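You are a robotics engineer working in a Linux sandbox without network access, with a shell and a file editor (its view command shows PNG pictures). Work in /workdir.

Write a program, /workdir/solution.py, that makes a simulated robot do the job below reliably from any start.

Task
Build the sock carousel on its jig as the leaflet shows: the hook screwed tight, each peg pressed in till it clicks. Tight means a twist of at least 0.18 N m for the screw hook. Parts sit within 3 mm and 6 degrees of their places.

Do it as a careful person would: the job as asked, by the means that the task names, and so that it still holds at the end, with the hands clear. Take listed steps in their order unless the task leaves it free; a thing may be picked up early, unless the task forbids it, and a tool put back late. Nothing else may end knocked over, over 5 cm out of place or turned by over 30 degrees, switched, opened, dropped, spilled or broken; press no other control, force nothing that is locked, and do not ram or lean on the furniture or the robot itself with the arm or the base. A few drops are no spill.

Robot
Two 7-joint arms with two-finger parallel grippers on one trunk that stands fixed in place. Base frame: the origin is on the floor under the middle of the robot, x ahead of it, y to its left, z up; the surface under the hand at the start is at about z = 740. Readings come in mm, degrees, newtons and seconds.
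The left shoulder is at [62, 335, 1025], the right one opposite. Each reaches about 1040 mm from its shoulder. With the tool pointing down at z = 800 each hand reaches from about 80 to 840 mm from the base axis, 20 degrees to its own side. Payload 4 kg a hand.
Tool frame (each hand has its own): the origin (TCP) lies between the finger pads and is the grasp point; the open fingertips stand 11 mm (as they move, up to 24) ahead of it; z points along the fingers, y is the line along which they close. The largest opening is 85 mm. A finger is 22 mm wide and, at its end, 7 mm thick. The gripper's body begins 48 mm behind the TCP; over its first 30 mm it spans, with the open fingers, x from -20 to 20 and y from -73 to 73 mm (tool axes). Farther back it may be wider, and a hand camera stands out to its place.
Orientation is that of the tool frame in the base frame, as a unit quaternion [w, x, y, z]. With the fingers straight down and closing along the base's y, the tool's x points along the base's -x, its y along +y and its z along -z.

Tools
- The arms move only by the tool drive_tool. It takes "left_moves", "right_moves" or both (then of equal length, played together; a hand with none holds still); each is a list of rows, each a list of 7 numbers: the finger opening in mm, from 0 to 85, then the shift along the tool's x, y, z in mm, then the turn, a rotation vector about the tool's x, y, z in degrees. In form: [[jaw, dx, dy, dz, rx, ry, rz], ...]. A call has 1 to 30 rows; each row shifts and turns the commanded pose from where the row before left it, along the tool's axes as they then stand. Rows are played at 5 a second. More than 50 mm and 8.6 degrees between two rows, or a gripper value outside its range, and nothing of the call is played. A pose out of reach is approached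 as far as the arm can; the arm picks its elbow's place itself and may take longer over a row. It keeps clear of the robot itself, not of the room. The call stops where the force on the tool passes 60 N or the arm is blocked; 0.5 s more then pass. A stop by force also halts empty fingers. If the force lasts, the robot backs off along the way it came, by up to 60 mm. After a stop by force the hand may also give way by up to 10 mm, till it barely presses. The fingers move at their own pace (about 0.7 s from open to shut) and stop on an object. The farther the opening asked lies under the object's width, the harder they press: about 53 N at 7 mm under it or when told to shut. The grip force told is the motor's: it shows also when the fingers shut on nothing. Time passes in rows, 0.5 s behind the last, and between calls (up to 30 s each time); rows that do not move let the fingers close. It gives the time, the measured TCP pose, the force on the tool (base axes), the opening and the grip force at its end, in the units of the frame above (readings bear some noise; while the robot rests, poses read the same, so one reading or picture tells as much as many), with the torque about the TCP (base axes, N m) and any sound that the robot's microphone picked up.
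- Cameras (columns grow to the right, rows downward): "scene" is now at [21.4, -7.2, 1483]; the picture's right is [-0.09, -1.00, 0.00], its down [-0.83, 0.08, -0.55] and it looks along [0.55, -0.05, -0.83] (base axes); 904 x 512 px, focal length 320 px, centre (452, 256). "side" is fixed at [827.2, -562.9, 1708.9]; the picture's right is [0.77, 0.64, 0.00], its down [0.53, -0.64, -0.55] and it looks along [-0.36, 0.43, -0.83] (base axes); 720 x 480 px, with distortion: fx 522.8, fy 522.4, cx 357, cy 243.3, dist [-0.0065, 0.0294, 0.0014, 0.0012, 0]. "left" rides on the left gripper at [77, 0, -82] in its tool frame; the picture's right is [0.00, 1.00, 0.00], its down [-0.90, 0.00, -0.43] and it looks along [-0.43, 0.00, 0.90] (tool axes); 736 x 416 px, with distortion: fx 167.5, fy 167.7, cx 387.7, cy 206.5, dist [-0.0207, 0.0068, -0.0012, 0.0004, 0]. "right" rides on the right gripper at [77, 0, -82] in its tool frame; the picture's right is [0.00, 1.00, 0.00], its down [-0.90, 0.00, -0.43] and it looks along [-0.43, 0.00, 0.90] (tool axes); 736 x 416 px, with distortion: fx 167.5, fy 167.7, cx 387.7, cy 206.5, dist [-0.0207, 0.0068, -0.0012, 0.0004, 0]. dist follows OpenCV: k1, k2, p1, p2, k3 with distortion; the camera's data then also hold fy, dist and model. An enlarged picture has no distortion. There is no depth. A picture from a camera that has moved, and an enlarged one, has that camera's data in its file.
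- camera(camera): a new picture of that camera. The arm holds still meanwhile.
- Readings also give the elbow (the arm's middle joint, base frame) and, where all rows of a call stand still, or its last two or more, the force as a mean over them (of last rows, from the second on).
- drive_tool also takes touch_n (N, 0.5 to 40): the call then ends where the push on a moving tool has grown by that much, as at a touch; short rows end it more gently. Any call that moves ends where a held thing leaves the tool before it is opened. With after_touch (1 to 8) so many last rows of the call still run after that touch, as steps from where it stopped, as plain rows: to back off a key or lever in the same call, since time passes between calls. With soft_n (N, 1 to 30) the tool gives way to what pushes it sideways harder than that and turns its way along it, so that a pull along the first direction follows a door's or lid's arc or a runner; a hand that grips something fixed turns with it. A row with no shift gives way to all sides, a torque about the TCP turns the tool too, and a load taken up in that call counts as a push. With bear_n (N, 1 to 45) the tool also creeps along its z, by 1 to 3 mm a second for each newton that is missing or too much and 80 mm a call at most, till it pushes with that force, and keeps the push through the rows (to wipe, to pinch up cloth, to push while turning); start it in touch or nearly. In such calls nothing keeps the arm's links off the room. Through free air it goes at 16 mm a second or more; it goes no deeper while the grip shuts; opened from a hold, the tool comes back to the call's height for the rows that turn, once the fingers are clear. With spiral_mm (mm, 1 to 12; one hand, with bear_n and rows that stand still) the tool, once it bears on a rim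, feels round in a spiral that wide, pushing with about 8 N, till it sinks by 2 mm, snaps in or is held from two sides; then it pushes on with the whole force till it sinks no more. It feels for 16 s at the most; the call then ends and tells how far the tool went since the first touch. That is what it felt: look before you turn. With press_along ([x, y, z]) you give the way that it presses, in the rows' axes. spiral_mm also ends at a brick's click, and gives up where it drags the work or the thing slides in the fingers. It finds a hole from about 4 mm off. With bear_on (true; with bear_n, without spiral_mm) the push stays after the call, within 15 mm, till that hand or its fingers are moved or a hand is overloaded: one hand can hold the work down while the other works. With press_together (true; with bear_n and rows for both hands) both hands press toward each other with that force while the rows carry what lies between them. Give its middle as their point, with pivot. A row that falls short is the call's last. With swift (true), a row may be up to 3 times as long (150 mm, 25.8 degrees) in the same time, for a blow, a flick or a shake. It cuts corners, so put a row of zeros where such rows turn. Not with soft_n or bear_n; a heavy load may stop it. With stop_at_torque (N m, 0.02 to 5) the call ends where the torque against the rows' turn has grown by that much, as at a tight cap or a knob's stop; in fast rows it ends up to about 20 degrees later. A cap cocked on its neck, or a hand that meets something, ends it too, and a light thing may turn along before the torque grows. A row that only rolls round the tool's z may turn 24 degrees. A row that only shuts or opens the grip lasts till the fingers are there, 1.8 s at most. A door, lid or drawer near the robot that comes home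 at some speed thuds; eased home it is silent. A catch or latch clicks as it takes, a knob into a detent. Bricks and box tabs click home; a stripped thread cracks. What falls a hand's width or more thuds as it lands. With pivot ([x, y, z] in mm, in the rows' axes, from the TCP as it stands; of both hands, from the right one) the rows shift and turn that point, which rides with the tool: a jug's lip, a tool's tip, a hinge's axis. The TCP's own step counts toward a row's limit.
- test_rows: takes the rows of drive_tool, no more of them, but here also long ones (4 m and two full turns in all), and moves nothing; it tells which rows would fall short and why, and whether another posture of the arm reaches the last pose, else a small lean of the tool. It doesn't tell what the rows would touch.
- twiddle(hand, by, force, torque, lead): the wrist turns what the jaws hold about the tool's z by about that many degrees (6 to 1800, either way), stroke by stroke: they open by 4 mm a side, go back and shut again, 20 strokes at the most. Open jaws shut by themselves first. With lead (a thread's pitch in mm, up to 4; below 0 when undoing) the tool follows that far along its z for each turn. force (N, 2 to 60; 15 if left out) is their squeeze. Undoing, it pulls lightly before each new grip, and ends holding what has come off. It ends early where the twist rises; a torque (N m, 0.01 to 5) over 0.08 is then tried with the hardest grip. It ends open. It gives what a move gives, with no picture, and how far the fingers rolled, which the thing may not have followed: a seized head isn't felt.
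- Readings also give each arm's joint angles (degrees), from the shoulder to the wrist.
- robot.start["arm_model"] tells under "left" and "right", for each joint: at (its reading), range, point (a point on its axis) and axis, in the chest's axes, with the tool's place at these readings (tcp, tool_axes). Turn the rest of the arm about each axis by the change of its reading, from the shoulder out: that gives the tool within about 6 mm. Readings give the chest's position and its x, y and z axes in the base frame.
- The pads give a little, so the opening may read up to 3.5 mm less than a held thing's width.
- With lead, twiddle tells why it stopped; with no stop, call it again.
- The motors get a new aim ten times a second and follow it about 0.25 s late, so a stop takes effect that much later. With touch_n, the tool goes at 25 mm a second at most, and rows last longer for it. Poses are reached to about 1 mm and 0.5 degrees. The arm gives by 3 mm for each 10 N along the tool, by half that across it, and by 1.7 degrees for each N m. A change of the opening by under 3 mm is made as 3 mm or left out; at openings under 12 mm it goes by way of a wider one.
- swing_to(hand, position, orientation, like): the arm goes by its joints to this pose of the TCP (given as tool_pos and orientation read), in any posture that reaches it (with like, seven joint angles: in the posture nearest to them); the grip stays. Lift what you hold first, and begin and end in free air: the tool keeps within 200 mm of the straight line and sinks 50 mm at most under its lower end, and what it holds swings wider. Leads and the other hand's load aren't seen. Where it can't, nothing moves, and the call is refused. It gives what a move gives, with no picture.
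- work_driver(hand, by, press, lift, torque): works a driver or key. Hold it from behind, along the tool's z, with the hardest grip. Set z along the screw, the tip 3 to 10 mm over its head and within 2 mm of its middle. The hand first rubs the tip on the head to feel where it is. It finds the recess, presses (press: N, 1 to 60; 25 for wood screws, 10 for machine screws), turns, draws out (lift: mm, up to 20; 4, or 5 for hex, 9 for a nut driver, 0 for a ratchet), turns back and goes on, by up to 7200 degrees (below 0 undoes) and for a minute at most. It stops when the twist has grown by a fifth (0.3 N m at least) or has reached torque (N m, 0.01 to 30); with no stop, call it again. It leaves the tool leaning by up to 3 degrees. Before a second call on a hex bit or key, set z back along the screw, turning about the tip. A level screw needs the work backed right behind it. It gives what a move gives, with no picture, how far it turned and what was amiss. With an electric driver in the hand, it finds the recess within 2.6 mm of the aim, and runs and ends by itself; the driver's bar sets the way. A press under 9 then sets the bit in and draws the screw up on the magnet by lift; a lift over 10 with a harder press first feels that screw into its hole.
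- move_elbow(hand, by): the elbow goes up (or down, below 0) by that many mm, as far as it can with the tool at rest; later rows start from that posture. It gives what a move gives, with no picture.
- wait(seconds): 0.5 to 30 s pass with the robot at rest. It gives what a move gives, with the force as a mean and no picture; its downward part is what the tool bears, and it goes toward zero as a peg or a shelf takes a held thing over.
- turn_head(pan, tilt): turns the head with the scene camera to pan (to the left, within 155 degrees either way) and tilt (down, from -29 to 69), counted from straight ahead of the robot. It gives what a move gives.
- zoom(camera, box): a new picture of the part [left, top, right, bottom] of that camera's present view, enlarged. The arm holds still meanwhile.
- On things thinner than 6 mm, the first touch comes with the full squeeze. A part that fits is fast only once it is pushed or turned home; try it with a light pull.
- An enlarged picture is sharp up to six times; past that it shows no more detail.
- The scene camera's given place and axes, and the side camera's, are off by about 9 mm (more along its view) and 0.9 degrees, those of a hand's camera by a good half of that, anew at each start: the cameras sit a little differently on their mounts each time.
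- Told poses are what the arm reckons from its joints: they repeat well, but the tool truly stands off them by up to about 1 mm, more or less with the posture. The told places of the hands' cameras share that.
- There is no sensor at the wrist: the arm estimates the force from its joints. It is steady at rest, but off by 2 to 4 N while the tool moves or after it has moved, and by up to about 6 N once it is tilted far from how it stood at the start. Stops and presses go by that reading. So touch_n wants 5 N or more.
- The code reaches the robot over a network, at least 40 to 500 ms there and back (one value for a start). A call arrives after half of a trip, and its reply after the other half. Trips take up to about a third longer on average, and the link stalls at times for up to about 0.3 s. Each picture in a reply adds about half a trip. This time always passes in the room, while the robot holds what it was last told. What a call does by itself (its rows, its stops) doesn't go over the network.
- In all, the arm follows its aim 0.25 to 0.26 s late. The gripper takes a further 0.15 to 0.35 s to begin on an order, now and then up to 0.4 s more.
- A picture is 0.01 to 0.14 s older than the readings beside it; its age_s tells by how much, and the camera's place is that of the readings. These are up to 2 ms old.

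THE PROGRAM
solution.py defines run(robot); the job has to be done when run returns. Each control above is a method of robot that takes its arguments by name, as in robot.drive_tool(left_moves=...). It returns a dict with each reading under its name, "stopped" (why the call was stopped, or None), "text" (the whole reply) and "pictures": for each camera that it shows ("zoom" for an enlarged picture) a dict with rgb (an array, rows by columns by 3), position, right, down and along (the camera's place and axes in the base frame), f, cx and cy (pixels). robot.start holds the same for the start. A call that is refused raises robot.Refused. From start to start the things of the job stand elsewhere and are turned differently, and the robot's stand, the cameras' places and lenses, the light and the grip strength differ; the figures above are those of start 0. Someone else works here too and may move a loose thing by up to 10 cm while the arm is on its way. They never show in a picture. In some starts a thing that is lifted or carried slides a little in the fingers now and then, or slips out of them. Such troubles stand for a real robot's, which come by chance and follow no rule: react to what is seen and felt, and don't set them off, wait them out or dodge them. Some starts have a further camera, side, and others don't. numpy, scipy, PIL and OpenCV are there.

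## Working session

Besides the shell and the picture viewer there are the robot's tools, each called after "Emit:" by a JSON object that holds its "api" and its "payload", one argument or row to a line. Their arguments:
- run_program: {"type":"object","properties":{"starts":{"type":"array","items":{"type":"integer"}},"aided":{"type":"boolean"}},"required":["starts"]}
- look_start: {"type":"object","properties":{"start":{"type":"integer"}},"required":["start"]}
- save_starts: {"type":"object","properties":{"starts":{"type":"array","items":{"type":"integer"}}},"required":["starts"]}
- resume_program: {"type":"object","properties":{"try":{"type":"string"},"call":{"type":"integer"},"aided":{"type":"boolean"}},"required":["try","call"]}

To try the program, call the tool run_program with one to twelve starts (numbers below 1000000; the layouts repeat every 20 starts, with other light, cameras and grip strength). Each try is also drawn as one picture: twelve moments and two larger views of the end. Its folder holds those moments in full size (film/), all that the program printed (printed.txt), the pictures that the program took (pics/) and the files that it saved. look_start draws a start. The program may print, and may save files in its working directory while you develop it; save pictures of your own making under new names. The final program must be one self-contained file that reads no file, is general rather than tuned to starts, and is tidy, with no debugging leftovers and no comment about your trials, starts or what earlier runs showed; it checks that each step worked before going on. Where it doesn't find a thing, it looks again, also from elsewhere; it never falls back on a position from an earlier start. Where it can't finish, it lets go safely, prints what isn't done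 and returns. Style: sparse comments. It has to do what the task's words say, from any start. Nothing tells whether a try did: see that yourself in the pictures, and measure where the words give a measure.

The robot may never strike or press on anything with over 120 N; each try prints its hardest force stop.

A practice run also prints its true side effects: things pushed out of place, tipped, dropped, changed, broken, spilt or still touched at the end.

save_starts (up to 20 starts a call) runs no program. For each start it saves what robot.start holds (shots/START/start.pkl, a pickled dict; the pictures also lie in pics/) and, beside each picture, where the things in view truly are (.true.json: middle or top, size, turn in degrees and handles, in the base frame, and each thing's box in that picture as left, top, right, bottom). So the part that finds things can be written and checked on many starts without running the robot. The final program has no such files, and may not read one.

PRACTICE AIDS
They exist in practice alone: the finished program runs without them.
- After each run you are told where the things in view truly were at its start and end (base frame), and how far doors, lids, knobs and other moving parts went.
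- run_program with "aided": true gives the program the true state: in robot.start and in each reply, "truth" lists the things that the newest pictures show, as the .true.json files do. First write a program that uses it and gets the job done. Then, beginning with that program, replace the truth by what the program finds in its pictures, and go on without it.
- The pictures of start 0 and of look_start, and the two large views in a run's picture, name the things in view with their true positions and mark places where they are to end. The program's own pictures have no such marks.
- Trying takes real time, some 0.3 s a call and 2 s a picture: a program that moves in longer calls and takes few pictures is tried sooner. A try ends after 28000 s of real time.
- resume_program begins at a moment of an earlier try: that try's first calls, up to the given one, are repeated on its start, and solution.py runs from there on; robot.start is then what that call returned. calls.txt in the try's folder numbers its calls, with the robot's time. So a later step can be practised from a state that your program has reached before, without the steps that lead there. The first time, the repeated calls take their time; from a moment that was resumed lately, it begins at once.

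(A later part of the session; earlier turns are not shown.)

```bash
cd /workdir; cat src/d_view.py src/e_hand.py
```

```text
# ---------------------------------------------------------------- pictures

class View:
    """An enlarged picture from a hand's camera; `mask` holds what stands in the way."""

    def __init__(self, picture, hand):
        self.rgb, self.f, self.hand = picture["rgb"], picture["f"], hand
        self.centre = np.array([picture["cx"], picture["cy"]]) - 0.5
        self.size = np.array(self.rgb.shape[1::-1])
        self.tone = cv2.GaussianBlur(self.rgb.astype(np.float32), (0, 0), 0.9)
        self.told = shift(*picture["position"])
        axes = np.c_[picture["right"], picture["down"], picture["along"]]
        self.told[:3, :3] = Rotation.from_matrix(axes).as_matrix()
        self.tool = self.told @ inv(CAMERA)
        self.mask = Shape()

    @property
    def pose(self):
        return self.told @ self.hand.mount

    @property
    def eye(self):
        return self.pose[:3, 3]

    def behind(self, shape):
        """The same picture, with the shape in the way as well."""
        view = copy(self)
        view.mask = Shape().add(self.mask).add(shape, edges=False)
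        return view

    def keyed(self, colour):
        """The same picture with all blacked out that isn't of the colour; white can't be told that surely."""
        view = copy(self)
        if colour != "white":
            view.tone = self.tone * np.maximum(ramp(view.tints[colour], 0.1, 0.5), view.glare)[..., None]
            vars(view).pop("contrast", None)
        return view

    def project(self, points):
        q = (points - self.eye) @ self.pose[:3, :3]
        return self.centre + self.f * q[..., :2] / np.maximum(q[..., 2:], 1.0)

    def inside(self, pixels, border=3):
        return ((pixels > border) & (pixels < self.size - 1 - border)).all(-1)

    def sample(self, image, pixels):
        flat = pixels.reshape(len(pixels), -1, 2).astype(np.float32)
        parts = [cv2.remap(image, flat[k:k + 20000], None, cv2.INTER_LINEAR, borderMode=cv2.BORDER_REPLICATE)
                 for k in range(0, len(flat), 20000)]
        return np.concatenate(parts).reshape(pixels.shape[:-1] + image.shape[2:])

    def visible(self, shape, T):
        """Edge points of the shape at T that can be seen, in the shape's own frame."""
        eye = apply(inv(T), self.eye)
        points, tangents = shape.edges(eye)
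        world = apply(T, points)
        keep = self.inside(self.project(world)) & ~shape.hides(eye, points)
        keep &= ~self.mask.hides(self.eye, world, 0.3)
        keep &= np.abs((unit(points - eye) * tangents).sum(1)) < 0.97
        return np.flatnonzero(keep), points[keep], tangents[keep]

    def normals(self, points, tangents):
        pixels = self.project(points)
        t = unit(self.project(points + 0.2 * tangents) - pixels)
        return pixels, np.stack([-t[..., 1], t[..., 0]], -1)

    def find_edges(self, points, tangents, reach):
        """Looks across each edge, `reach` mm either way, for the picture's nearest strong edge."""
        pixels, normals = self.normals(points, tangents)
        scale = self.f / ((points - self.eye) @ self.pose[:3, 2])
        span = np.maximum(reach * scale, 2.0)[:, None]
        n = int(min(span.max(), 70)) + 2
        steps = np.arange(-n, n + 1.0)
        across = pixels[:, None] + steps[:, None] * normals[:, None]
        along = np.stack([normals[:, 1], -normals[:, 0]], -1)[:, None]
        tone = sum(self.sample(self.tone, across + k * along) for k in (-1.5, 0, 1.5)) / 3
        slope = np.linalg.norm(tone[:, 2:] - tone[:, :-2], axis=2) / 2 / (tone.mean((1, 2))[:, None] + 25)
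        mid, steps = slope[:, 1:-1], steps[2:-2]
        peak = (mid >= slope[:, :-2]) & (mid > slope[:, 2:]) & (np.abs(steps) <= span)
        worth = peak * np.minimum(mid, 0.12) * np.exp(-(steps / span) ** 2)
        best, row = worth.argmax(1), np.arange(len(points))
        a, b, c = slope[row, best], slope[row, best + 1], slope[row, best + 2]
        offset = steps[best] + np.clip((a - c) / np.minimum(2 * (a - 2 * b + c), -1e-9), -1, 1)
        weight = np.clip((b - 0.012) / 0.04, 0, 1) * (worth[row, best] > 0)
        return pixels + offset[:, None] * normals, normals / scale[:, None], weight

    def region(self, shape, T):
        """Rows and columns of pixels that show the shape at T."""
        rows, columns = np.nonzero(shape.outline(lambda points: self.project(apply(T, points)), self.size))
        some = np.linspace(0, len(rows) - 1, min(len(rows), 4999)).astype(int)
        rows, columns = rows[some], columns[some]
        rays = unit(np.c_[np.c_[columns, rows] - self.centre, np.full(len(some), self.f)]) @ self.pose[:3, :3].T
        own = shape.depth(apply(inv(T), self.eye), rays @ T[:3, :3], 0.2)
        seen = own < self.mask.depth(self.eye, rays)
        return rows[seen], columns[seen]

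    def explained(self, shape, T):
        """How much of the picture's edges within its outline the shape accounts for, and of how much."""
        own = self.region(shape, T)
        _, points, tangents = self.visible(shape, T)
        drawn = np.ones(self.size[::-1], np.uint8)
        for along in np.linspace(-0.8, 0.8, 7):
            u, v = np.round(self.project(apply(T, points + along * tangents))).astype(int).T
            drawn[np.clip(v, 0, self.size[1] - 1), np.clip(u, 0, self.size[0] - 1)] = 0
        scale = self.f / np.linalg.norm(T[:3, 3] - self.eye)
        near = cv2.distanceTransform(drawn, cv2.DIST_L2, 3) < 1.6 + 0.7 * scale
        strength = self.contrast[own]
        return np.array([(strength * near[own]).sum(), strength.sum()])

    @cached_property
    def contrast(self):
        slope = np.linalg.norm(np.dstack(np.gradient(self.tone, axis=(0, 1))), axis=2)
        slope /= cv2.blur(self.tone.mean(2), (9, 9)) + 25
        return ramp(slope - cv2.GaussianBlur(slope, (0, 0), 3), 0.015, 0.06)

    @cached_property
    def glare(self):
        """How far each pixel is overexposed, so that its colour tells nothing."""
        return ramp(self.tone.max(2), 235, 250) * ramp(self.tone.min(2), 130, 180)

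    @cached_property
    def tints(self):
        """How much each pixel is of each of the kit's colours, from 0 to 1."""
        tone = self.tone + 2
        light = tone.mean(2)
        dull = (np.ptp(tone, axis=2) < 0.22 * light) & (light > 30) & (light < 150)
        dark = 80.0
        if dull.mean() > 0.15:
            tone = tone / np.median(tone[dull] / light[dull, None], axis=0)
            dark = np.median(light[dull])
        r, g, b = np.moveaxis(tone / (light[..., None] + 8), 2, 0)
        grey = 1 - ramp(np.abs(r - b), 0.14, 0.26)
        return {"teal": ramp(np.minimum(g, b) - r, 0.05, 0.13),
                "white": grey * ramp(np.log(light / dark), 0.1, 0.75),
                "wood": ramp(r - b, 0.05, 0.2) * ramp(light / dark, 1.0, 1.4),
                "red": ramp((r - g) - 1.3 * (g - b), 0.08, 0.2) * ramp(r - g, 0.15, 0.3),
                "yellow": ramp((g - b) - 1.3 * (r - g), 0.1, 0.22) * ramp(g - b, 0.25, 0.4)}


def colour_share(views, shape, T, colour):
    pixels = [(view, view.region(shape, T)) for view in views]
    tints = np.concatenate([view.tints[colour][own] for view, own in pixels])
    weights = np.maximum(tints, np.concatenate([1 - 0.8 * view.glare[own] for view, own in pixels]))
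    return tints.sum() / weights.sum() if len(tints) > 20 else 0.0


def coloured(views, kind, T):
    if kind.colour == "white":      # in shadow it looks like the table
        return colour_share(views, kind.shape, T, "teal") < 0.25
    return colour_share(views, kind.shape, T, kind.colour) > 0.35


def solve(stage, spread, reaches):
    """Fits parameters so that model edges meet picture edges.

    stage(v) sets the cameras and returns (view, shape, pose) triples; `spread` is how far each
    parameter may be expected to be from zero. Returns v and the share of edges that were met.
    """
    spread = np.asarray(spread, float)
    v = np.zeros(len(spread))
    share = 0.0
    for reach in reaches:
        pairs = []
        for view, shape, T in stage(v):
            _, points, tangents = view.visible(shape, T)
            if len(points):
                pairs.append((points, *view.find_edges(apply(T, points), tangents @ T[:3, :3].T, reach)))
            else:
                pairs.append((points, np.zeros((0, 2)), np.zeros((0, 2)), np.zeros(0)))
        weight = np.concatenate([pair[3] for pair in pairs])
        if len(weight) < 12:
            return v, 0.0

        def misses(u):
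            return np.concatenate([((view.project(apply(T, points)) - pixels) * normals).sum(1)
                                   for (view, _, T), (points, pixels, normals, _) in zip(stage(u), pairs)])

        miss = misses(v)
        slopes = np.stack([(misses(v + 0.01 * e) - miss) / 0.01 for e in np.eye(len(v))], 1)
        step, left = np.zeros(len(v)), miss
        for soft in (reach, reach / 2, reach / 4, reach / 4):
            w = weight / (1 + (left / soft) ** 2) ** 2 / max(reach / 2, 0.5) ** 2
            step = -np.linalg.solve(slopes.T @ (slopes * w[:, None]) + np.diag(spread ** -2),
                                    slopes.T @ (w * miss) + v / spread ** 2)
            left = miss + slopes @ step
        v = v + step
        share = np.mean((weight > 0.15) & (np.abs(left) < max(reach / 2, 0.4)))
    stage(v)
    return v, share


SURE = 0.45     # the score from which a match is believed
FLAT = (20, 20, 0, 0, 0, 20)
COARSE = (8, 6, 4, 3, 2, 2)
FINE = (4, 3, 2, 1.5, 1, 0.7, 0.5)


def fit(views, shape, T, spread=FLAT, reaches=FINE):
    """Refines the pose T; `spread` is the freedom along and about the shape's own axes."""
    spread = np.asarray(spread, float)
    free = np.eye(6)[spread > 0]
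    v, share = solve(lambda u: [(view, shape, T @ nudge(u @ free)) for view in views], spread[spread > 0], reaches)
    return T @ nudge(v @ free), share


def match(views, shape, T, spread=FLAT, reaches=FINE):
    """A fit with a score, up to 1, that also counts the picture's edges which the shape leaves unexplained."""
    T, share = fit(views, shape, T, spread, reaches)
    explained, of = sum(view.explained(shape, T) for view in views)
    return share * np.sqrt(min(explained / (of * shape.detail + 1e-6), 1)), T


def best_lie(views, lies, ground, reaches):
    """The score, the lie and the ground pose that suit the pictures best near `ground`."""
    tried = [(*match(views, lie.shape, ground @ turn(z=twin), FLAT, reaches), lie)
             for lie in lies for twin in lie.twins]
    score, ground, lie = max(tried, key=lambda entry: entry[0])
    return score, lie, ground


# ---------------------------------------------------------------- the hands

WRIST, UPPER_ARM, FOREARM = 310.0, 421.0, 314.0
NEAR, FAR = 275.0, 722.0
PARKED = [-30, 15, -10, 95, 2, 71, -10]


class Mishap(Exception):
    """A step went wrong, perhaps at a spot; a new look and another attempt may mend it."""

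    def __init__(self, text, spot=None):
        super().__init__(text)
        self.spot = spot


class Blocked(Mishap):
    """A hand can't get somewhere, but nothing has changed."""


def clicks_in(reply):
    return str(reply.get("heard")).count("snap")


class Hand:
    def __init__(self, robot, side):
        self.robot, self.side = robot, side
        self.sign = 1 if side == "left" else -1
        self.shoulder = np.array([62.0, 335.0 * self.sign, 1025.0])
        self.lens = robot.start["pictures"][side]
        self.reply = robot.start
        self.aim = self.pose
        self.jaw = 85.0
        self.mount = np.eye(4)      # how the camera truly sits
        self.bias = np.eye(4)       # from the pose that the camera gives to the one that is read
        self.jig = None             # the jig as this hand sees it
        self.part = self.hold = None
        self.clicks = 0
        self.misses = 0             # how often the held part failed to go in
        self.failed = []            # tool poses at which something went wrong

    def read(self, name):
        return self.reply[f"{self.side}_{name}"]

    @property
    def pose(self):
        w, x, y, z = self.read("orientation")
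        T = shift(*self.read("tool_pos"))
        T[:3, :3] = Rotation.from_quat([x, y, z, w]).as_matrix()
        return T

    @property
    def gap(self):
        return round(self.read("finger_gap"))

    @property
    def force(self):
        return np.array(self.read("force"))

    def posture(self, T):
        """The wrist's distance from the shoulder, its bend and its roll, with the elbow up."""
        x, y, z = T[:3, :3].T
        way = T[:3, 3] - WRIST * z - self.shoulder
        reach, (c, s) = np.linalg.norm(way), way[:2] / np.hypot(*way[:2])
        pitch = np.arcsin(way[2] / reach) - np.arccos(np.clip(
            (reach ** 2 + FOREARM ** 2 - UPPER_ARM ** 2) / (2 * reach * FOREARM), -1, 1))
        bend = np.arccos(np.clip(z @ [c * np.cos(pitch), s * np.cos(pitch), np.sin(pitch)], -1, 1))
        ahead = np.array([c, s, -0.6])
        return reach, np.degrees(bend), np.degrees(np.arctan2(ahead @ y, ahead @ x))

    def strain(self, T):
        reach, bend, roll = self.posture(T)
        if not (NEAR < reach < FAR and bend < 112 and abs(roll) < 168):
            return np.inf
        return (2 * ramp(reach, 670, FAR) ** 2 + 2 * ramp(-reach, -350, -NEAR) + ramp(bend, 95, 112)
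                + ramp(abs(roll), 110, 168))

    def doubt(self, T):
        return 2.5 * sum(distance < 25 and angle < 12 for distance, angle in (apart(T, U) for U in self.failed))

    def within_reach(self, T):
        way = T[:3, 3] - WRIST * T[:3, 2] - self.shoulder
        reach = np.linalg.norm(way)
        if reach > FAR:
            return shift(*way[:2] * (np.sqrt(FAR ** 2 - way[2] ** 2) / np.hypot(*way[:2]) - 1)) @ T
        return shift(*way * max(NEAR / reach - 1, 0)) @ T

    def rows(self, poses, step=48.0, spin=8.4):
        """Rows through the poses and the aim after each; rounding is carried into the next row."""
        rows, aims, last = [], [self.aim], self.aim
        for goal in poses:
            way, swing = goal[:3, 3] - last[:3, 3], rotvec(inv(last) @ goal)
            n = int(max(1, np.ceil(np.linalg.norm(way) / step), np.ceil(np.linalg.norm(swing) / spin)))
            for part in np.arange(1, n + 1) / n:
                move = inv(aims[-1]) @ shift(*way * part) @ last @ turn(*swing * part)
                row = np.r_[move[:3, 3].round(1), rotvec(move).round(2)]
                rows.append([self.jaw, *row.tolist()])
                aims.append(aims[-1] @ nudge(row))
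            last = goal
        return rows, aims

    def can(self, poses):
        rows, _ = self.rows(poses[::-(len(poses) // 28 + 1)][::-1], 1000, 170)
        return "would fall short" not in self.robot.test_rows(**{f"{self.side}_moves": rows})["text"]

    def drive(self, rows, **options):
        self.reply = self.robot.drive_tool(**{f"{self.side}_moves": rows}, **options)
        self.clicks += clicks_in(self.reply)
        return self.reply

    def swing(self, T, joints):
        x, y, z, w = Rotation.from_matrix(T[:3, :3]).as_quat().tolist()
        self.reply = self.robot.swing_to(hand=self.side, position=T[:3, 3].tolist(), orientation=[w, x, y, z],
                                         like=joints)
        self.aim = self.pose

    def go(self, *poses, step=48.0, spin=8.4, **options):
        """Moves through the poses; False where it was stopped or fell short."""
        rows, aims = self.rows(poses, step, spin)
        for part in np.array_split(np.arange(len(rows)), -(-len(rows) // 30)):
            reply = self.drive([rows[k] for k in part], **options)
            first, self.aim = aims[part[0]], aims[part[-1] + 1]
            if reply["stopped"] or "out of reach" in reply["text"]:
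                if "row's line" in str(reply["stopped"]) and len(poses) == 1:
                    way = unit(self.aim[:3, 3] - first[:3, 3])
                    self.aim = shift(*way * (way @ (self.pose - self.aim)[:3, 3])) @ self.aim
                else:
                    self.aim = self.pose
                self.check_hold()
                return False
        self.check_hold()
        return True

    def rise(self, height, step=15.0):
        return self.go(shift(z=height) @ self.aim, step=step)

    def settle(self, T):
        """Comes to the pose more closely than a single move does."""
        self.go(T @ inv(self.pose) @ self.aim, step=4)
        for gain in (0.5, 1, 1, 1):
            miss = (T - self.pose)[:2, 3]
            if np.hypot(*miss) < 0.35:
                break
            aim = shift(*gain * miss) @ self.aim
            self.go(shift(0, 3, 4) @ aim, shift(z=2) @ aim, aim, step=1.7)

    def pause(self):
        self.drive([[self.jaw, 0, 0, 0, 0, 0, 0]] * 2)

    def grip(self, jaw):
        self.jaw = float(jaw)
        self.drive([[self.jaw, 0, 0, 0, 0, 0, 0]])

    def check_hold(self):
        if self.part and (self.gap < self.hold.width - 4 or "left the tool" in str(self.reply["stopped"])):
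            name, self.part = self.part.kind.name, None
            raise Mishap(f"the {name} isn't in the {self.side} hand")

    def release(self, jaw):
        self.part = None
        self.grip(jaw)

    @property
    def load(self):
        """The held part in the tool's frame."""
        return self.part.kind.shape.moved(inv(self.hold.pose)) if self.part else Shape()

    def look(self, points, border=8.0):
        """An enlarged picture that takes in the points, with a border in mm."""
        size = np.array(self.lens["rgb"].shape[1::-1])
        q = apply(inv(self.pose @ CAMERA @ self.mount), points)
        scale = self.lens["f"] / np.maximum(q[:, 2:], 20)
        pixels = scale * q[:, :2] + [self.lens["cx"], self.lens["cy"]]
        low, high = (pixels - scale * border).min(0), (pixels + scale * border).max(0)
        return self.zoom((low + high) / 2, ((high - low) / size).max())

    def zoom(self, middle, share):
        size = np.array(self.lens["rgb"].shape[1::-1])
        half = size / 2 * np.clip(share, 1 / 6, 0.9)
        middle = np.clip(middle, half, size - half)
        box = np.round(np.r_[middle - half, middle + half]).astype(int).tolist()
        view = View(self.robot.zoom(camera=self.side, box=box)["pictures"]["zoom"], self)
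        view.mask.add(gripper_shape(self.gap, False), view.tool).add(self.load, view.tool, False)
        self.bias = inv(view.tool) @ self.pose
        return view
```

```bash
cd /workdir; cat src/f_find.py src/g_plan.py
```

```text
# ---------------------------------------------------------------- finding things

CELL = 2.5
GROUND = np.stack(np.meshgrid(np.arange(80, 980, CELL), np.arange(-720, 720, CELL)), -1)


def footprint(shape, T, half):
    return shape.outline(lambda points: apply(T, points)[:, :2] / CELL + half, (2 * half + 1,) * 2)


def grown(mask, mm):
    return cv2.dilate(mask, cv2.getStructuringElement(cv2.MORPH_ELLIPSE, (2 * int(mm / CELL) + 1,) * 2))


class Survey:
    """Pictures of the table from above, merged into ground plans."""

    def __init__(self, views):
        self.views = views
        self.known = Shape()

    def plan(self, colour, height):
        points = np.dstack([GROUND, np.full(GROUND.shape[:2], TABLE + height)])
        total, weight = np.zeros(GROUND.shape[:2], np.float32), 1e-6
        for view in self.views:
            pixels = view.project(points)
            free = 1 - Shape().add(view.mask).add(self.known).outline(view.project, view.size)
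            steep = unit(view.eye - points)[..., 2] ** 12
            w = view.sample(cv2.erode(free, None).astype(np.float32), pixels) * view.inside(pixels) * steep
            total += w * view.sample(view.tints[colour].astype(np.float32), pixels)
            weight = weight + w
        return (total / weight).astype(np.float32)

    def search(self, colour, height, shape, yaws, count=1, rim=None):
        """The best places on the table for the shape, with their scores."""
        plan = self.plan(colour, height)
        half = int((np.linalg.norm(shape.cloud[:, :2], axis=1).max() + 30) / CELL)
        best, turned = np.full(plan.shape, -1.0), np.zeros(plan.shape)
        for yaw in yaws:
            own = footprint(shape, turn(z=yaw), half)
            band = footprint(rim, turn(z=yaw), half) if rim else grown(own, 13) - grown(own, 3)
            score = cv2.filter2D(plan, -1, own / own.sum() - band / band.sum(), borderType=cv2.BORDER_CONSTANT)
            turned[score > best] = yaw
            best = np.maximum(best, score)
        found = []
        for _ in range(count):
            cell = np.unravel_index(best.argmax(), best.shape)
            T = shift(*GROUND[cell], TABLE) @ turn(z=turned[cell])
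            found.append((best[cell], T))
            taken = shape.outline(lambda p: (apply(T, p)[:, :2] - GROUND[0, 0]) / CELL, best.shape[::-1])
            best[(grown(taken, 15) > 0) | (np.linalg.norm(GROUND - GROUND[cell], axis=2) < 20)] = -1
        return found

    def showing(self, shape, T, count=1):
        """The pictures that show the shape at T best."""
        points = apply(T, shape.cloud)

        def worth(view):
            seen = view.inside(view.project(points)) & ~view.mask.hides(view.eye, points)
            seen &= ~self.known.hides(view.eye, points, -3)
            return seen.mean() ** 2 * view.f / np.linalg.norm(view.eye - T[:3, 3]) ** 2
        return sorted(self.views, key=worth, reverse=True)[:count]

    def refine(self, shape, T, spread=FLAT, count=1):
        return fit(self.showing(shape, T, count), shape, T, spread, COARSE)

    def confirmed(self, shape, guesses, spread=FLAT):
        """The pose, of (score, pose) guesses, that colours and edges bear out best, or None."""
        tried = [(score, *self.refine(shape, T, spread)) for score, T in guesses if score > 0.2]
        score, T, share = max(tried, key=lambda entry: entry[0] + entry[2], default=(0, None, 0))
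        return T if share > 0.3 and score + share > 0.9 else None

    def jig(self):
        guesses = self.search("wood", 12, board_shape(), range(-45, 45, 3), 3)
        return self.confirmed(JIG, [(score, T @ turn(z=45)) for score, T in guesses], (20, 20, 5, 0, 0, 10))

    def rest(self):
        return self.confirmed(REST, self.search("wood", 70, REST, range(0, 180, 4), 4))

    def leaflet(self):
        foot, front = Shape(), Shape()
        foot.block(2, 22, -210, 210, 0, 1)
        front.block(-22, -2, -210, 210, 0, 1)
        (score, T), = self.search("white", 0, foot, range(-50, 51, 2), rim=front)
        return self.refine(LEAFLET, T, count=3)[0] if score > 0.25 else None

    def pegs(self, rest):
        """The pegs that stand in the rest."""
        found = []
        for hole in HOLES:
            views = self.showing(HEAD, rest @ hole, 2)
            share, colour = max((colour_share([view], HEAD, rest @ hole, colour), colour)
                                for colour in SLOTS for view in views)
            if share > 0.35:
                found.append(Part(KINDS[colour], rest @ hole))
        return found

    def lying(self, wanted):
        """Parts that lie on the table, as many of each kind as `wanted` lists at the most."""
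        guesses = []
        for kind in dict.fromkeys(wanted):
            for lie in (lie for lie in kind.lies if lie.yaws):
                for score, ground in self.search(kind.colour, lie.height, lie.shape, lie.yaws, 6):
                    if score > 0.42:
                        edges, _, ground = best_lie(self.showing(lie.shape, ground), [lie], ground, COARSE)
                        guesses.append((score + edges, Part(kind, ground @ lie.pose, lie)))
        found, wanted = [], list(wanted)
        for score, part in sorted(guesses, key=lambda guess: -guess[0]):
            if score > 0.85 and part.kind in wanted and not any(overlap(part, other) for other in found):
                wanted.remove(part.kind)
                found.append(part)
        return found


def overlap(a, b):
    points = apply(inv(b.pose) @ a.pose, a.kind.shape.cloud)
    return np.mean(b.kind.shape.clearance(points) < 5) > 0.3


def carve(views, colour, points, alike):
    """Which points may, and which seem to, lie in something of this colour other than the things `alike`."""
    seen, agree, fresh = np.zeros((3, len(points)))
    for view in views:
        pixels = view.project(points)
        clear = view.inside(pixels) & ~view.mask.hides(view.eye, points, 1.0)
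        tinted = clear & (view.sample(view.tints[colour].astype(np.float32), pixels) > 0.35)
        known = cv2.dilate(alike.outline(view.project, view.size), None, iterations=3)
        seen += clear
        agree += tinted
        fresh += tinted & (view.sample(known, pixels) == 0)
    may = agree >= 0.8 * seen
    return may, may & (fresh >= 2)


def lattice(low, high, step):
    return np.stack(np.meshgrid(*[np.arange(a, b, step) for a, b in zip(low, high)], indexing="ij"), -1)


def lumps(grid, solid):
    """The connected sets of solid points, the largest first."""
    labels, count = ndimage.label(solid.reshape(grid.shape[:3]), np.ones((3, 3, 3)))
    sizes = np.bincount(labels.ravel(), minlength=count + 1)[1:]
    return [grid[labels == k + 1] for k in np.argsort(-sizes)[:8] if sizes[k] >= 5]


def traces(views, colour, alike):
    """Spots, on the table or up on something, where an unknown thing of this colour seems to be."""
    grid = lattice((*GROUND[0, 0], TABLE + 4), (*GROUND[-1, -1], TABLE + 150), 7)
    return [lump.mean(0) for lump in lumps(grid, carve(views, colour, grid.reshape(-1, 3), alike)[1])]


def likely_poses(shape, grid, may, lump, count):
    """Poses in which the shape covers the lump and keeps to where it may be, found by random climbs."""
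    rng, step = np.random.default_rng(0), grid[0, 0, 1, 2] - grid[0, 0, 0, 2]
    middle = shape.cloud.mean(0)
    own = lattice(shape.cloud.min(0) - 30, shape.cloud.max(0) + 30, 2)
    gaps = np.maximum(shape.clearance(own.reshape(-1, 3)), 0).reshape(own.shape[:3])
    body, lump = rng.choice(own[gaps == 0], 120) - middle, rng.choice(lump, 120)
    outside = ndimage.distance_transform_edt(~may.reshape(grid.shape[:3])) * step

    def read(field, cells):
        return ndimage.map_coordinates(field, np.moveaxis(cells, -1, 0), order=1, mode="nearest").mean(1)

    def cost(turns, places):
        R = turns.as_matrix()
        world = body @ R.transpose(0, 2, 1) + places[:, None]
        inner = (lump - places[:, None]) @ R + middle
        return (read(outside, (world - grid[0, 0, 0]) / step) + np.maximum(TABLE - world[..., 2], 0).mean(1)
                + 0.5 * read(gaps, (inner - own[0, 0, 0]) / 2))

    turns, places = Rotation.from_quat(rng.normal(size=(200, 4))), np.tile(lump.mean(0), (200, 1))
    costs = cost(turns, places)
    for size in np.geomspace(1, 0.05, 250):
        tried = (Rotation.from_rotvec(rng.normal(0, 0.5 * size, (200, 3))) * turns,
                 places + rng.normal(0, 7 * size, (200, 3)))
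        new = cost(*tried)
        better = (new < costs)[:, None]
        turns = Rotation.from_quat(np.where(better, tried[0].as_quat(), turns.as_quat()))
        places, costs = np.where(better, tried[1], places), np.minimum(new, costs)
    poses = []
    for k in np.argsort(costs):
        T = shift(*places[k]) @ turn(*turns[int(k)].as_rotvec(degrees=True)) @ shift(*-middle)
        if len(poses) < count and all(apart(T, U)[0] > 8 or apart(T, U)[1] > 18 for U in poses):
            poses.append(T)
    return poses


def stray_pose(views, kind, spot, alike):
    """The score and the pose of a part that lies in any way near the spot."""
    grid = lattice((*spot[:2] - 100, TABLE + 1.5), (*spot[:2] + 100, TABLE + 200), 3)
    may, seems = carve(views, kind.colour, grid.reshape(-1, 3), alike)
    found = lumps(grid, seems)
    if not found:
        return 0.0, None
    lump = max(found, key=lambda points: len(points) ** 0.5 / (25 + np.linalg.norm(points.mean(0) - spot)))
    free = (6, 6, 6, 12, 12, 12)
    rough = [match(views[::2], kind.shape, T, free, COARSE) for T in likely_poses(kind.shape, grid, may, lump, 24)]
    rough.sort(key=lambda entry: -entry[0])
    return max((match(views, kind.shape, T, free) for _, T in rough[:4]), key=lambda entry: entry[0])


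# ---------------------------------------------------------------- planning

HOVER = 60.0    # how far over a grip the hand stops to look
BACK = 70.0     # how far the hands draw back from a part that they pass


def spare(room, tools, gap, load=np.zeros((0, 3))):
    """The least room, in mm, that the gripper and its load have to spare at these tool poses."""
    points, needs = gripper_cloud(round(gap))
    points, needs = np.vstack([points, load]), np.r_[needs, np.full(len(load), 3.0)]
    world = np.vstack([apply(T, points) for T in tools])
    gaps = np.minimum(room.clearance(world), world[:, 2] - TABLE)
    return (gaps.reshape(len(tools), -1) - needs).min()


def cheapest(options):
    """Of (cost, check, value), the value that is cheapest once its slow check is added, and that cost."""
    found, least = None, np.inf
    for cost, check, value in sorted(options, key=lambda option: option[0]):
        if cost >= least:
            break
        cost += check()
        if cost < least:
            found, least = value, cost
    return found, least


class Stance:
    """A hand that comes from above to hold a part at a pose with a grip."""

    def __init__(self, hand, pose, grip, room, hover=HOVER):
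        self.hand, self.pose, self.grip, self.room, self.hover = hand, pose, grip, room, hover
        self.tool = pose @ grip.pose
        self.above = shift(z=hover) @ self.tool
        self.jaw = min(grip.width + 20, 82)
        self.strain = np.inf
        lean = tilt(self.tool @ FLIP)
        if lean < 33:
            self.strain = max(hand.strain(self.tool), hand.strain(self.above)) + (lean / 20) ** 2 + grip.cost / 2
            self.strain += hand.doubt(self.tool)

    @cached_property
    def squeeze(self):
        """A cost for want of room. It also narrows the opening where that helps."""
        width = self.grip.width
        tools = [shift(z=z) @ self.tool for z in (3, 18, 38, self.hover)]
        shut = spare(self.room, tools[:1], width)
        if shut < 0:
            return np.inf
        costs = {}
        for more, cost in ((22, 0.0), (14, 0.1), (8, 0.6)) if width else ((0, 0.0),):
            free = min(shut, spare(self.room, tools, width + more))
            costs[width + more] = cost + 2 * ramp(-free, -3.2, 0) if free >= 0 else np.inf
            if free > 3.2:
                break
        self.jaw = min(costs, key=costs.get)
        return costs[self.jaw]


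def stances(hand, poses, grips, room, hover=HOVER):
    made = (Stance(hand, pose, grip, room, hover) for pose in poses for grip in grips)
    return [stance for stance in made if stance.strain < np.inf]


def easiest(options):
    return cheapest((stance.strain, lambda s=stance: s.squeeze, stance) for stance in options)[0]


def direct(takes, gives):
    """The best of the stances for picking up that also serves for setting down, and the cost of both."""
    onward = {}
    for give in gives:
        onward.setdefault((give.hand, give.grip), []).append(give)
    return cheapest((take.strain + give.strain, lambda t=take, g=give: t.squeeze + g.squeeze, take)
                    for take in takes for give in onward.get((take.hand, take.grip), ()))


def route(hand, goal, room):
    """Poses to the goal that rise no higher than needed and keep the wrist off its stops, or None."""
    start = hand.aim
    gap = hand.gap if hand.part else max(hand.gap, hand.jaw)
    load = hand.load.cloud
    enough = min(16, spare(room, [start], gap, load), spare(room, [goal], gap, load)) - 1.5
    rolled = -hand.sign * hand.read("joint angles")[6]

    def rolls(poses):
        return np.unwrap([rolled] + [hand.posture(T)[2] for T in [start, *poses]], period=360)[1:]

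    extra = min((0, 360, -360), key=lambda more: np.abs(rolls(between(start, goal, more))).max() + abs(more) / 99)
    for height in np.arange(min(start[2, 3], goal[2, 3]), TABLE + 480, 25):
        A, B = (shift(z=max(height - T[2, 3], 0)) @ T for T in (start, goal))
        poses = [hand.within_reach(T) for T in between(start, A) + between(A, B, extra) + between(B, goal)] or [goal]
        middles = [shift(*(T - U)[:3, 3] / 2) @ U for T, U in zip([start, *poses], poses)]
        if spare(room, poses + middles, gap, load) >= enough:
            return poses
    return None


def passing_jaws(hold, grip):
    """Openings with which one hand can let go and the other take hold, or None where they'd clash."""
    far = shift(z=TABLE + 1000)
    jaws = []
    for mine, other in ((hold, grip), (grip, hold)):
        room = Shape().add(gripper_shape(other.width), far @ other.pose)
        tools = [far @ mine.pose @ shift(z=-back) for back in (0, 20, 45)]
        jaws.append(next((mine.width + more for more in (22, 12) if spare(room, tools, mine.width + more) > 0), None))
    return jaws if all(jaws) else None


def meeting(giver, hold, taker, grip, room, x):
    """The part's pose in the air at which the hands can best pass it, and the cost."""
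    a, b = hold.pose[:3, 2], grip.pose[:3, 2]
    across = unit(a - b)
    up = -unit(a + b + 0.01 * hold.pose[:3, 0])
    up = unit(up - across * (up @ across))
    R = np.eye(4)
    R[:3, :3] = [taker.sign * np.cross(across, up), taker.sign * across, up]
    R = R @ shift(*-(hold.pose + grip.pose)[:3, 3] / 2)
    pitches = range(0, 360, 30) if a @ b < -0.6 else (0, 25, -25)
    options = []
    for y, z, pitch in product(range(-250, 251, 100), range(110, 380, 45), pitches):
        T = shift(x, y, TABLE + z) @ turn(y=pitch) @ R
        ways = [(hand, own.width, [T @ own.pose, T @ own.pose @ shift(z=-BACK)])
                for hand, own in ((giver, hold), (taker, grip))]
        cost = z / 150 + sum(max(map(hand.strain, tools)) + hand.doubt(tools[0]) for hand, _, tools in ways)
        options.append((cost, lambda w=ways: 0 if all(spare(room, t, g + 22) > 25 for _, g, t in w) else np.inf, T))
    return cheapest(options)


def crowding(group):
    """A cost for want of room, with the hands in these stances at once."""
    cost = sum(stance.squeeze for stance in group)
    if len(group) == 2:
        a, b = group
        crossed = a.hand.sign * (a.tool - b.tool)[1, 3] < 0
        if crossed or spare(Shape().add(gripper_shape(0), a.tool), [b.tool], 0) < 25:
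            return np.inf
        cost += sum(abs(stance.hand.posture(stance.tool)[2]) for stance in group) / 180
    return cost
```

```bash
cd /workdir; sed -n 1,380p src/h_job.py
```

```text
# ---------------------------------------------------------------- the job

TIGHT = 0.55    # N m as read, which leaves room for the reading's error
PATIENCE = 14   # attempts at one step


class GiveUp(Exception):
    """The job can't be finished."""


def sits(views, kind, goal, expected=False):
    """Whether the pictures show a part in its seat. One that is expected may be partly hidden."""
    score, T = match(views, kind.shape, goal, (2, 2, 3, 2, 2, 4), (6, *FINE))
    return within(kind, T, goal) and (score > 0.3 if expected else score > SURE and coloured(views, kind, T))


def within(kind, T, goal):
    heights = (apply(T, kind.shape.cloud) - apply(goal, kind.shape.cloud))[:, 2]
    return np.abs(heights).max() < kind.slack and np.linalg.norm((T - goal)[:2, 3]) < 5


class Bench:
    """What stands on the table, and moves among it."""

    def __init__(self, robot):
        self.robot = robot
        self.hands = [Hand(robot, "left"), Hand(robot, "right")]
        self.jig = self.rest = self.leaflet = None
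        self.seats = carousel()
        self.loose = []
        self.doubted = []       # spots where a part wasn't what it had seemed from above

    def other(self, hand):
        return self.hands[hand is self.hands[0]]

    def holder(self):
        return next((hand for hand in self.hands if hand.part), None)

    def room(self, hand, without=None, colour=None):
        """All that stands on the table but one part or seat, or only what has the colour."""
        jig = self.jig if hand.jig is None else hand.jig
        things = [(JIG, jig, "wood"), (REST, self.rest, "wood"), (LEAFLET, self.leaflet, "white")]
        things += [(part.kind.shape, part.pose, part.kind.colour) for part in self.loose if part is not without]
        things += [(seat.kind.shape, jig @ seat.place, seat.kind.colour)
                   for seat in self.seats if seat.filled and seat is not without]
        s = Shape()
        for shape, T, own in things:
            if T is not None and colour in (None, own):
                s.add(shape, T, False)
        return s

    def masked(self, views, without=None):
        return [view.behind(self.room(view.hand, without)) for view in views]

    def travel(self, hand, goal, *onward, alone=True):
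        """Goes to the goal; False, with no move, where that or the poses after it can't be reached."""
        other = self.other(hand)
        if alone:
            self.park(other)
        poses = route(hand, goal, self.room(hand).add(gripper_shape(other.gap), other.pose).add(other.load, other.pose))
        if poses is None or not hand.can([*poses, *onward]):
            return False
        if not hand.go(*poses):
            raise Mishap(f"the {hand.side} hand was stopped on its way")
        hand.aim = hand.pose
        return True

    def approach(self, stance, alone=True):
        if not self.travel(stance.hand, stance.above, stance.tool, alone=alone):
            stance.hand.failed.append(stance.tool)
            raise Blocked(f"the {stance.hand.side} hand can't get there that way")

    def park(self, hand):
        """Takes the hand out of the way, and its arm back into the usual posture."""
        goal = downward(430, 480 * hand.sign, 1020, 180 + 30 * hand.sign)
        if apart(hand.pose, goal)[0] > 30 and not self.travel(hand, goal, alone=False):
            hand.go(hand.within_reach(shift(z=max(1060 - hand.aim[2, 3], 0)) @ hand.aim), step=20)
        elif np.abs(np.subtract(hand.read("joint angles"), PARKED))[:6].max() < 100:
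            return
        hand.swing(goal, PARKED)

    def overhead(self, stations):
        """Pictures straight down from high over the table."""
        views = []
        for hand in self.hands:
            for x, y in stations:
                poses = [downward(x, y * hand.sign, 1080, yaw) for yaw in (90, -90)]
                if self.travel(hand, min(poses, key=lambda T: apart(T, hand.pose)[1] + 20 * hand.strain(T))):
                    views.append(hand.zoom((hand.lens["cx"], 0), 0.6))
        return views

    def circle(self, hand, middle, points):
        """Pictures of the points from all round."""
        room, views = self.room(hand), []
        outward = np.degrees(np.arctan2(*(middle - hand.shoulder)[1::-1]))
        sense = np.sign(hand.posture(hand.pose)[2]) or 1
        for roll, lean in zip(np.linspace(140, -140, 7) * sense, (18, -15, 15, -20, 0, 20, -15)):
            for distance, share in product((250, 320), (1, 0.5, 0, -0.5)):
                T = turn(z=outward + 180 + roll) @ turn(y=lean * share) @ FLIP @ CAMERA
                T = hand.within_reach(shift(*middle - T[:3, 3]) @ T @ shift(z=-distance) @ inv(CAMERA))
                if spare(room, [T], 85, hand.load.cloud) > 20 and hand.posture(T)[1] < 112 and self.travel(hand, T):
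                    views.append(hand.look(points, 15))
                    break
        if len(views) < 3:
            raise Mishap(f"the {hand.side} hand finds too few places to look from")
        return views

    def viewer(self, spot):
        return min(self.hands, key=lambda hand: np.linalg.norm(spot - hand.shoulder) + 250 * bool(hand.part))

    def calibrate(self, hand):
        """Finds how the hand's camera truly sits, from pictures of the jig."""
        views = self.circle(hand, apply(self.jig, (0, 0, 50)), apply(self.jig, JIG.cloud))
        views = [view.behind(REST.moved(self.rest)) for view in views]

        def stage(v):
            hand.mount, hand.jig = nudge(v[:6]), self.jig @ nudge(v[6:])
            return [(view, JIG, hand.jig) for view in views]

        spread = (5, 5, 7, 0.6, 0.6, 0.6, 12, 12, 3, 0.2, 0.2, 3)
        if solve(stage, spread, (12, 10, 8, 6, 4, 3, 2, 1.5, 1, 0.7, 0.7))[1] < 0.35:
            hand.mount, hand.jig = np.eye(4), None
            raise Mishap(f"the {hand.side} camera doesn't show the jig clearly")

    def survey(self):
        """Finds all that is on the table, looking from more places while something is missing."""
        views, reviewed, self.loose = [], False, []
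        for stations in (((480, 80), (480, 380)), ((620, 250), (420, 210)), ((640, 430), (420, 470))):
            views += self.overhead(stations)
            if self.find_stands(views):
                if any(hand.jig is None for hand in self.hands):
                    for hand in self.hands[::-1]:
                        self.calibrate(hand)
                    self.find_stands(views)
                elif not reviewed:
                    views += self.review()
                reviewed = True
                self.find_parts(views)
                self.hunt(views)
                if not self.missing():
                    return
        if not reviewed:
            raise Mishap("the jig, the peg rest or the leaflet isn't seen")

    def find_stands(self, views):
        survey, seen = Survey(views), self.hands[0].jig
        jig = survey.jig() if seen is None else seen
        if jig is None:
            return False
        self.jig = shift(*jig[:2, 3], TABLE) @ turn(z=45 + wrap(heading(jig) - 45, 90))
        survey.known = self.built()
        rest, leaflet = survey.rest(), survey.leaflet()
        self.rest = self.rest if rest is None else rest
        self.leaflet = self.leaflet if leaflet is None else leaflet
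        return self.rest is not None and self.leaflet is not None

    def built(self):
        s = JIG.moved(self.jig)
        for seat in self.seats:
            if seat.filled:
                s.add(seat.kind.shape, self.jig @ seat.place, False)
        return s

    def missing(self):
        """The kinds of the parts that are still needed and haven't been found."""
        wanted = [seat.kind for seat in self.seats if not seat.filled]
        for part in self.loose + [hand.part for hand in self.hands if hand.part]:
            if part.kind in wanted:
                wanted.remove(part.kind)
        return wanted

    def find_parts(self, views):
        """Finds the parts that stand in the rest or lie on the table in a usual way."""
        def trusted(parts):
            return [part for part in parts if all(np.linalg.norm(part.middle - spot) > 25 for spot in self.doubted)]

        survey = Survey(views)
        survey.known = self.built()
        self.loose = trusted(survey.pegs(self.rest))
        survey.known.add(REST, self.rest).add(LEAFLET, self.leaflet)
        self.loose += trusted(survey.lying(self.missing()))

    def hunt(self, views):
        """Looks from all round at whatever has the colour of a missing part."""
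        for kind in dict.fromkeys(self.missing()):
            spots = traces(self.masked(views), kind.colour, self.room(self.hands[0], colour=kind.colour))
            for spot in spots[:self.missing().count(kind) + 2]:
                if kind in self.missing():
                    self.study(kind, spot)

    def study(self, kind, spot):
        hand = self.viewer(spot)
        reach = np.ptp(kind.shape.cloud, axis=0).max() / 2 + 10
        views = self.masked(self.circle(hand, spot, spot + reach * np.vstack([np.eye(3), -np.eye(3)])))
        score, T = stray_pose(views, kind, spot, self.room(hand, colour=kind.colour))
        if score > SURE and coloured(views, kind, T):
            if kind.shape is COVER and tilt(T) > 90:
                T = T @ shift(z=10) @ turn(x=180)
            seat = next((seat for seat in self.open_seats()
                         if seat.kind is kind and within(kind, T, hand.jig @ seat.place)), None)
            if seat:
                seat.fill(True)
            else:
                self.loose.append(Part(kind, T))

    def open_seats(self):
        """The seats that the present step may have filled, and those whose parts nothing holds down yet."""
        now = next(seat.kind for seat in self.seats if not seat.done)
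        last = next((seat.kind for seat in self.seats[::-1] if seat.filled), None)
        return [seat for seat in self.seats if (seat.kind is now and not seat.done and now.shape is not HOOK)
                or (seat.kind is last and last.shape in (HUB, ARM))]

    def review(self):
        """Sees which of the open seats hold their parts, and returns the pictures."""
        middle = apply(self.jig, (0, 0, 95))
        hand = self.viewer(middle)
        views = self.circle(hand, middle, [apply(self.jig @ turn(z=a), (150, 0, 95)) for a in range(0, 360, 90)])
        for seat in self.open_seats():
            seat.fill(sits(self.masked(views, seat), seat.kind, hand.jig @ seat.place, seat.filled))
        return views


class Carrier(Bench):
    """Picks parts up, passes them from hand to hand and sets them down."""

    def seat_stances(self, hand, seat, grips):
        goals = [hand.jig @ seat.place @ turn(z=a) for a in seat.kind.turns]
        return stances(hand, goals, grips, self.room(hand), seat.kind.entry + 14)

    def takes(self, part, more=Shape()):
        grips = part.grips()
        return [take for hand in self.hands
                for take in stances(hand, [part.pose], grips, self.room(hand, part).add(more))]

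    def gives(self, seat):
        return [give for hand in self.hands for give in self.seat_stances(hand, seat, seat.kind.grips)]

    def best_pass(self, giver, hold, gives):
        """The other hand's grip, the openings and the part's pose for passing it on, and the cost."""
        taker, room = self.other(giver), self.room(giver)
        by_grip = {}
        for give in sorted(gives, key=lambda give: give.strain):
            if give.hand is taker:
                by_grip.setdefault(give.grip, []).append(give)
        usable = ((grip, jaws) for grip, options in by_grip.items()
                  if (jaws := passing_jaws(hold, grip)) and easiest(options))
        best, least = None, np.inf
        for grip, jaws in islice(usable, 8):
            pose, cost = meeting(giver, hold, taker, grip, room, max(self.jig[0, 3] - 60, 400))
            if cost + grip.cost < least:
                best, least = (grip, jaws, pose), cost + grip.cost
        return best, least

    def plan_pick(self, seat, parts):
        """The part to pick up for the seat and the stance for it, leaving suitable parts for its like."""
        parts = parts or [part for part in self.loose if part.kind is seat.kind]
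        seats = [seat] + [s for s in self.seats if s.kind is seat.kind and not s.filled and s is not seat]
        takes, gives = [self.takes(part) for part in parts], [self.gives(s) for s in seats[:len(parts)]]
        costs = [[min(direct(mine, ends)[1], 12) for mine in takes] for ends in gives]
        first = linear_sum_assignment(costs)[1][0] if parts else None
        in_the_way = [np.linalg.norm(part.middle[:2] - self.jig[:2, 3]) < 170 and not part.lie for part in parts]
        for k in sorted(range(len(parts)), key=lambda k: (not in_the_way[k], k != first)):
            take = direct(takes[k], gives[0])[0] or self.indirect(takes[k], gives[0])
            if take:
                return parts[k], take
        raise Mishap(f"no {seat.kind.name} is seen where a hand can get at it")

    def indirect(self, takes, gives):
        """The best pick for passing the part to the other hand, or else for setting it down elsewhere."""
        free = (take for take in sorted(takes, key=lambda take: take.strain) if take.squeeze < np.inf)
        return cheapest((take.strain + take.squeeze + 0.25,
                         lambda t=take: min(self.best_pass(t.hand, t.grip, gives)[1] / 4, 5), take)
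                        for take in islice(free, 20))[0]

    def sight(self, hand, part, lies):
        """Looks closely at a loose part and corrects its pose; returns by how much."""
        kind, before = part.kind, part.pose
        views = self.masked([hand.look(apply(part.pose, kind.shape.cloud), 14)], part)
        if part.lie:
            ground = part.pose @ inv(part.lie.pose)
            ground[2, 3] = hand.jig[2, 3]
            score, lie, ground = best_lie(views, lies, ground, (8, 6, *FINE))
            pose = ground @ lie.pose
        else:
            lie, spot = None, shift(*part.middle)
            score, T = match(views, kind.shape.moved(inv(spot) @ before), spot, (10, 10, 1.5, 0, 0, 10))
            pose = T @ inv(spot) @ before
        if score < SURE or not coloured(views, kind, pose):
            raise Mishap(f"the {kind.name} isn't where it was", part.middle)
        part.pose, part.lie = pose, lie
        return max(apart(before, pose))

    def grasp(self, plan):
        """Grips the part that plan() names, planning anew if it lies otherwise than thought."""
        for _ in range(4):
            part, take = plan()
            if take is None:
                break
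            hand, grip = take.hand, take.grip
            hand.jaw = take.jaw
            self.approach(take)
            if self.sight(hand, part, part.kind.lies) > 8:
                continue
            tool = part.pose @ grip.pose @ hand.bias
            hand.go(shift(z=HOVER - 8) @ tool)
            hand.go(tool, step=8, touch_n=8)
            if (hand.pose - tool)[2, 3] > 3:
                hand.failed.append(tool)
                raise Mishap(f"the fingers met something on the way to the {part.kind.name}", part.middle)
            if self.sight(hand, part, [part.lie]) > 6:
                raise Mishap(f"the {part.kind.name} has moved")
            hand.grip(0)
            if abs(hand.gap - grip.width) > 4:
                hand.release(take.jaw)
                hand.failed.append(tool)
                raise Mishap(f"the fingers didn't shut squarely on the {part.kind.name}", part.middle)
            self.loose.remove(part)
            hand.part, hand.hold, hand.misses = part, Grip(grip.pose, grip.width), 0
            return hand
        raise Mishap(f"the {part.kind.name} can't be gripped", part.middle)

    def fetch(self, plan):
        hand = self.grasp(plan)
        kind = hand.part.kind
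        if not hand.rise(max(HOVER, kind.entry + 25)):
            hand.release(min(hand.gap + 14, 85))
            raise Mishap(f"the {kind.name} didn't come up")
        self.check_held(hand)
        return hand

    def check_held(self, hand):
        """Measures how the part sits in the fingers."""
        held, spread = hand.load, (1.5, 0.7, 4, 1, 4, 2)
        view = hand.look(apply(hand.pose, held.cloud), 14)
        view.mask = gripper_shape(hand.gap, False).moved(view.tool)
        score, T = match([view], held, view.tool, spread)
        if score < 0.65:
            starts = [view.tool @ nudge((x, 0, z, 0, a, 0)) for x, z, a in product((0, -7, 7), (0, 7), (0, -14, 14))]
            score, T = max((match([view], held, start, spread) for start in starts), key=lambda entry: entry[0])
        if score > SURE:
            hand.hold.pose = hand.hold.pose @ inv(T) @ view.tool

    def set_down(self, hand):
        """Lays the held part on a free spot of the table, within reach of both hands if there is one."""
        part, room = hand.part, self.room(hand)
        spots = np.array([(self.jig[0, 3] + x, self.jig[1, 3] + y, TABLE + 8)
                          for x in range(-40, 160, 45) for y in range(-450, 451, 45)])
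        needed = np.ptp(part.kind.shape.cloud, axis=0).max() / 2 + 35
        free = room.clearance(spots, needed + 40) - needed
        lowest = max(hand.load.cloud[:, 2].max(), finger_reach(hand.gap) + 2)
        ways = [(lie.pose, lie, 0) for lie in part.kind.lies if lie.yaws]
        ways.append((downward(0, 0, lowest) @ inv(hand.hold.pose), None, 5))
        options = []
        for (x, y, _), width in zip(spots[free > 0], free[free > 0]):
            far = max(np.hypot(*(h.shoulder[:2] - (x, y))) for h in self.hands)
            for (pose, lie, more), yaw in product(ways, range(0, 360, 30)):
                for stance in stances(hand, [shift(x, y, hand.jig[2, 3]) @ turn(z=yaw) @ pose], [hand.hold], room):
                    cost = stance.strain + more + 4 * ramp(far, 600, 850) - width / 40
                    options.append((cost, lambda s=stance: s.squeeze, (stance, lie)))
        found, _ = cheapest(options)
        if found is None:
            raise GiveUp(f"there is no room to set the {part.kind.name} down")
        stance, part.lie = found
        self.approach(stance)
        hand.go(shift(z=-3) @ stance.tool @ hand.bias, step=4, touch_n=6)
        hand.release(stance.jaw)
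        part.pose = stance.pose
        self.loose.append(part)
        hand.rise(HOVER)
        if not part.lie:
            raise Mishap(f"the {part.kind.name} may have tipped over")

    def make_way(self):
        """Moves parts that the carousel's arms would hem in while they can still be reached."""
        arms = Shape()
        for seat in self.seats:
            if seat.kind.shape is ARM and not seat.filled:
                arms.add(ARM, self.jig @ seat.place, False)
        for part in [part for part in self.loose if part.lie and arms.solids]:
            if not easiest(self.takes(part, arms)) and easiest(self.takes(part)):
```

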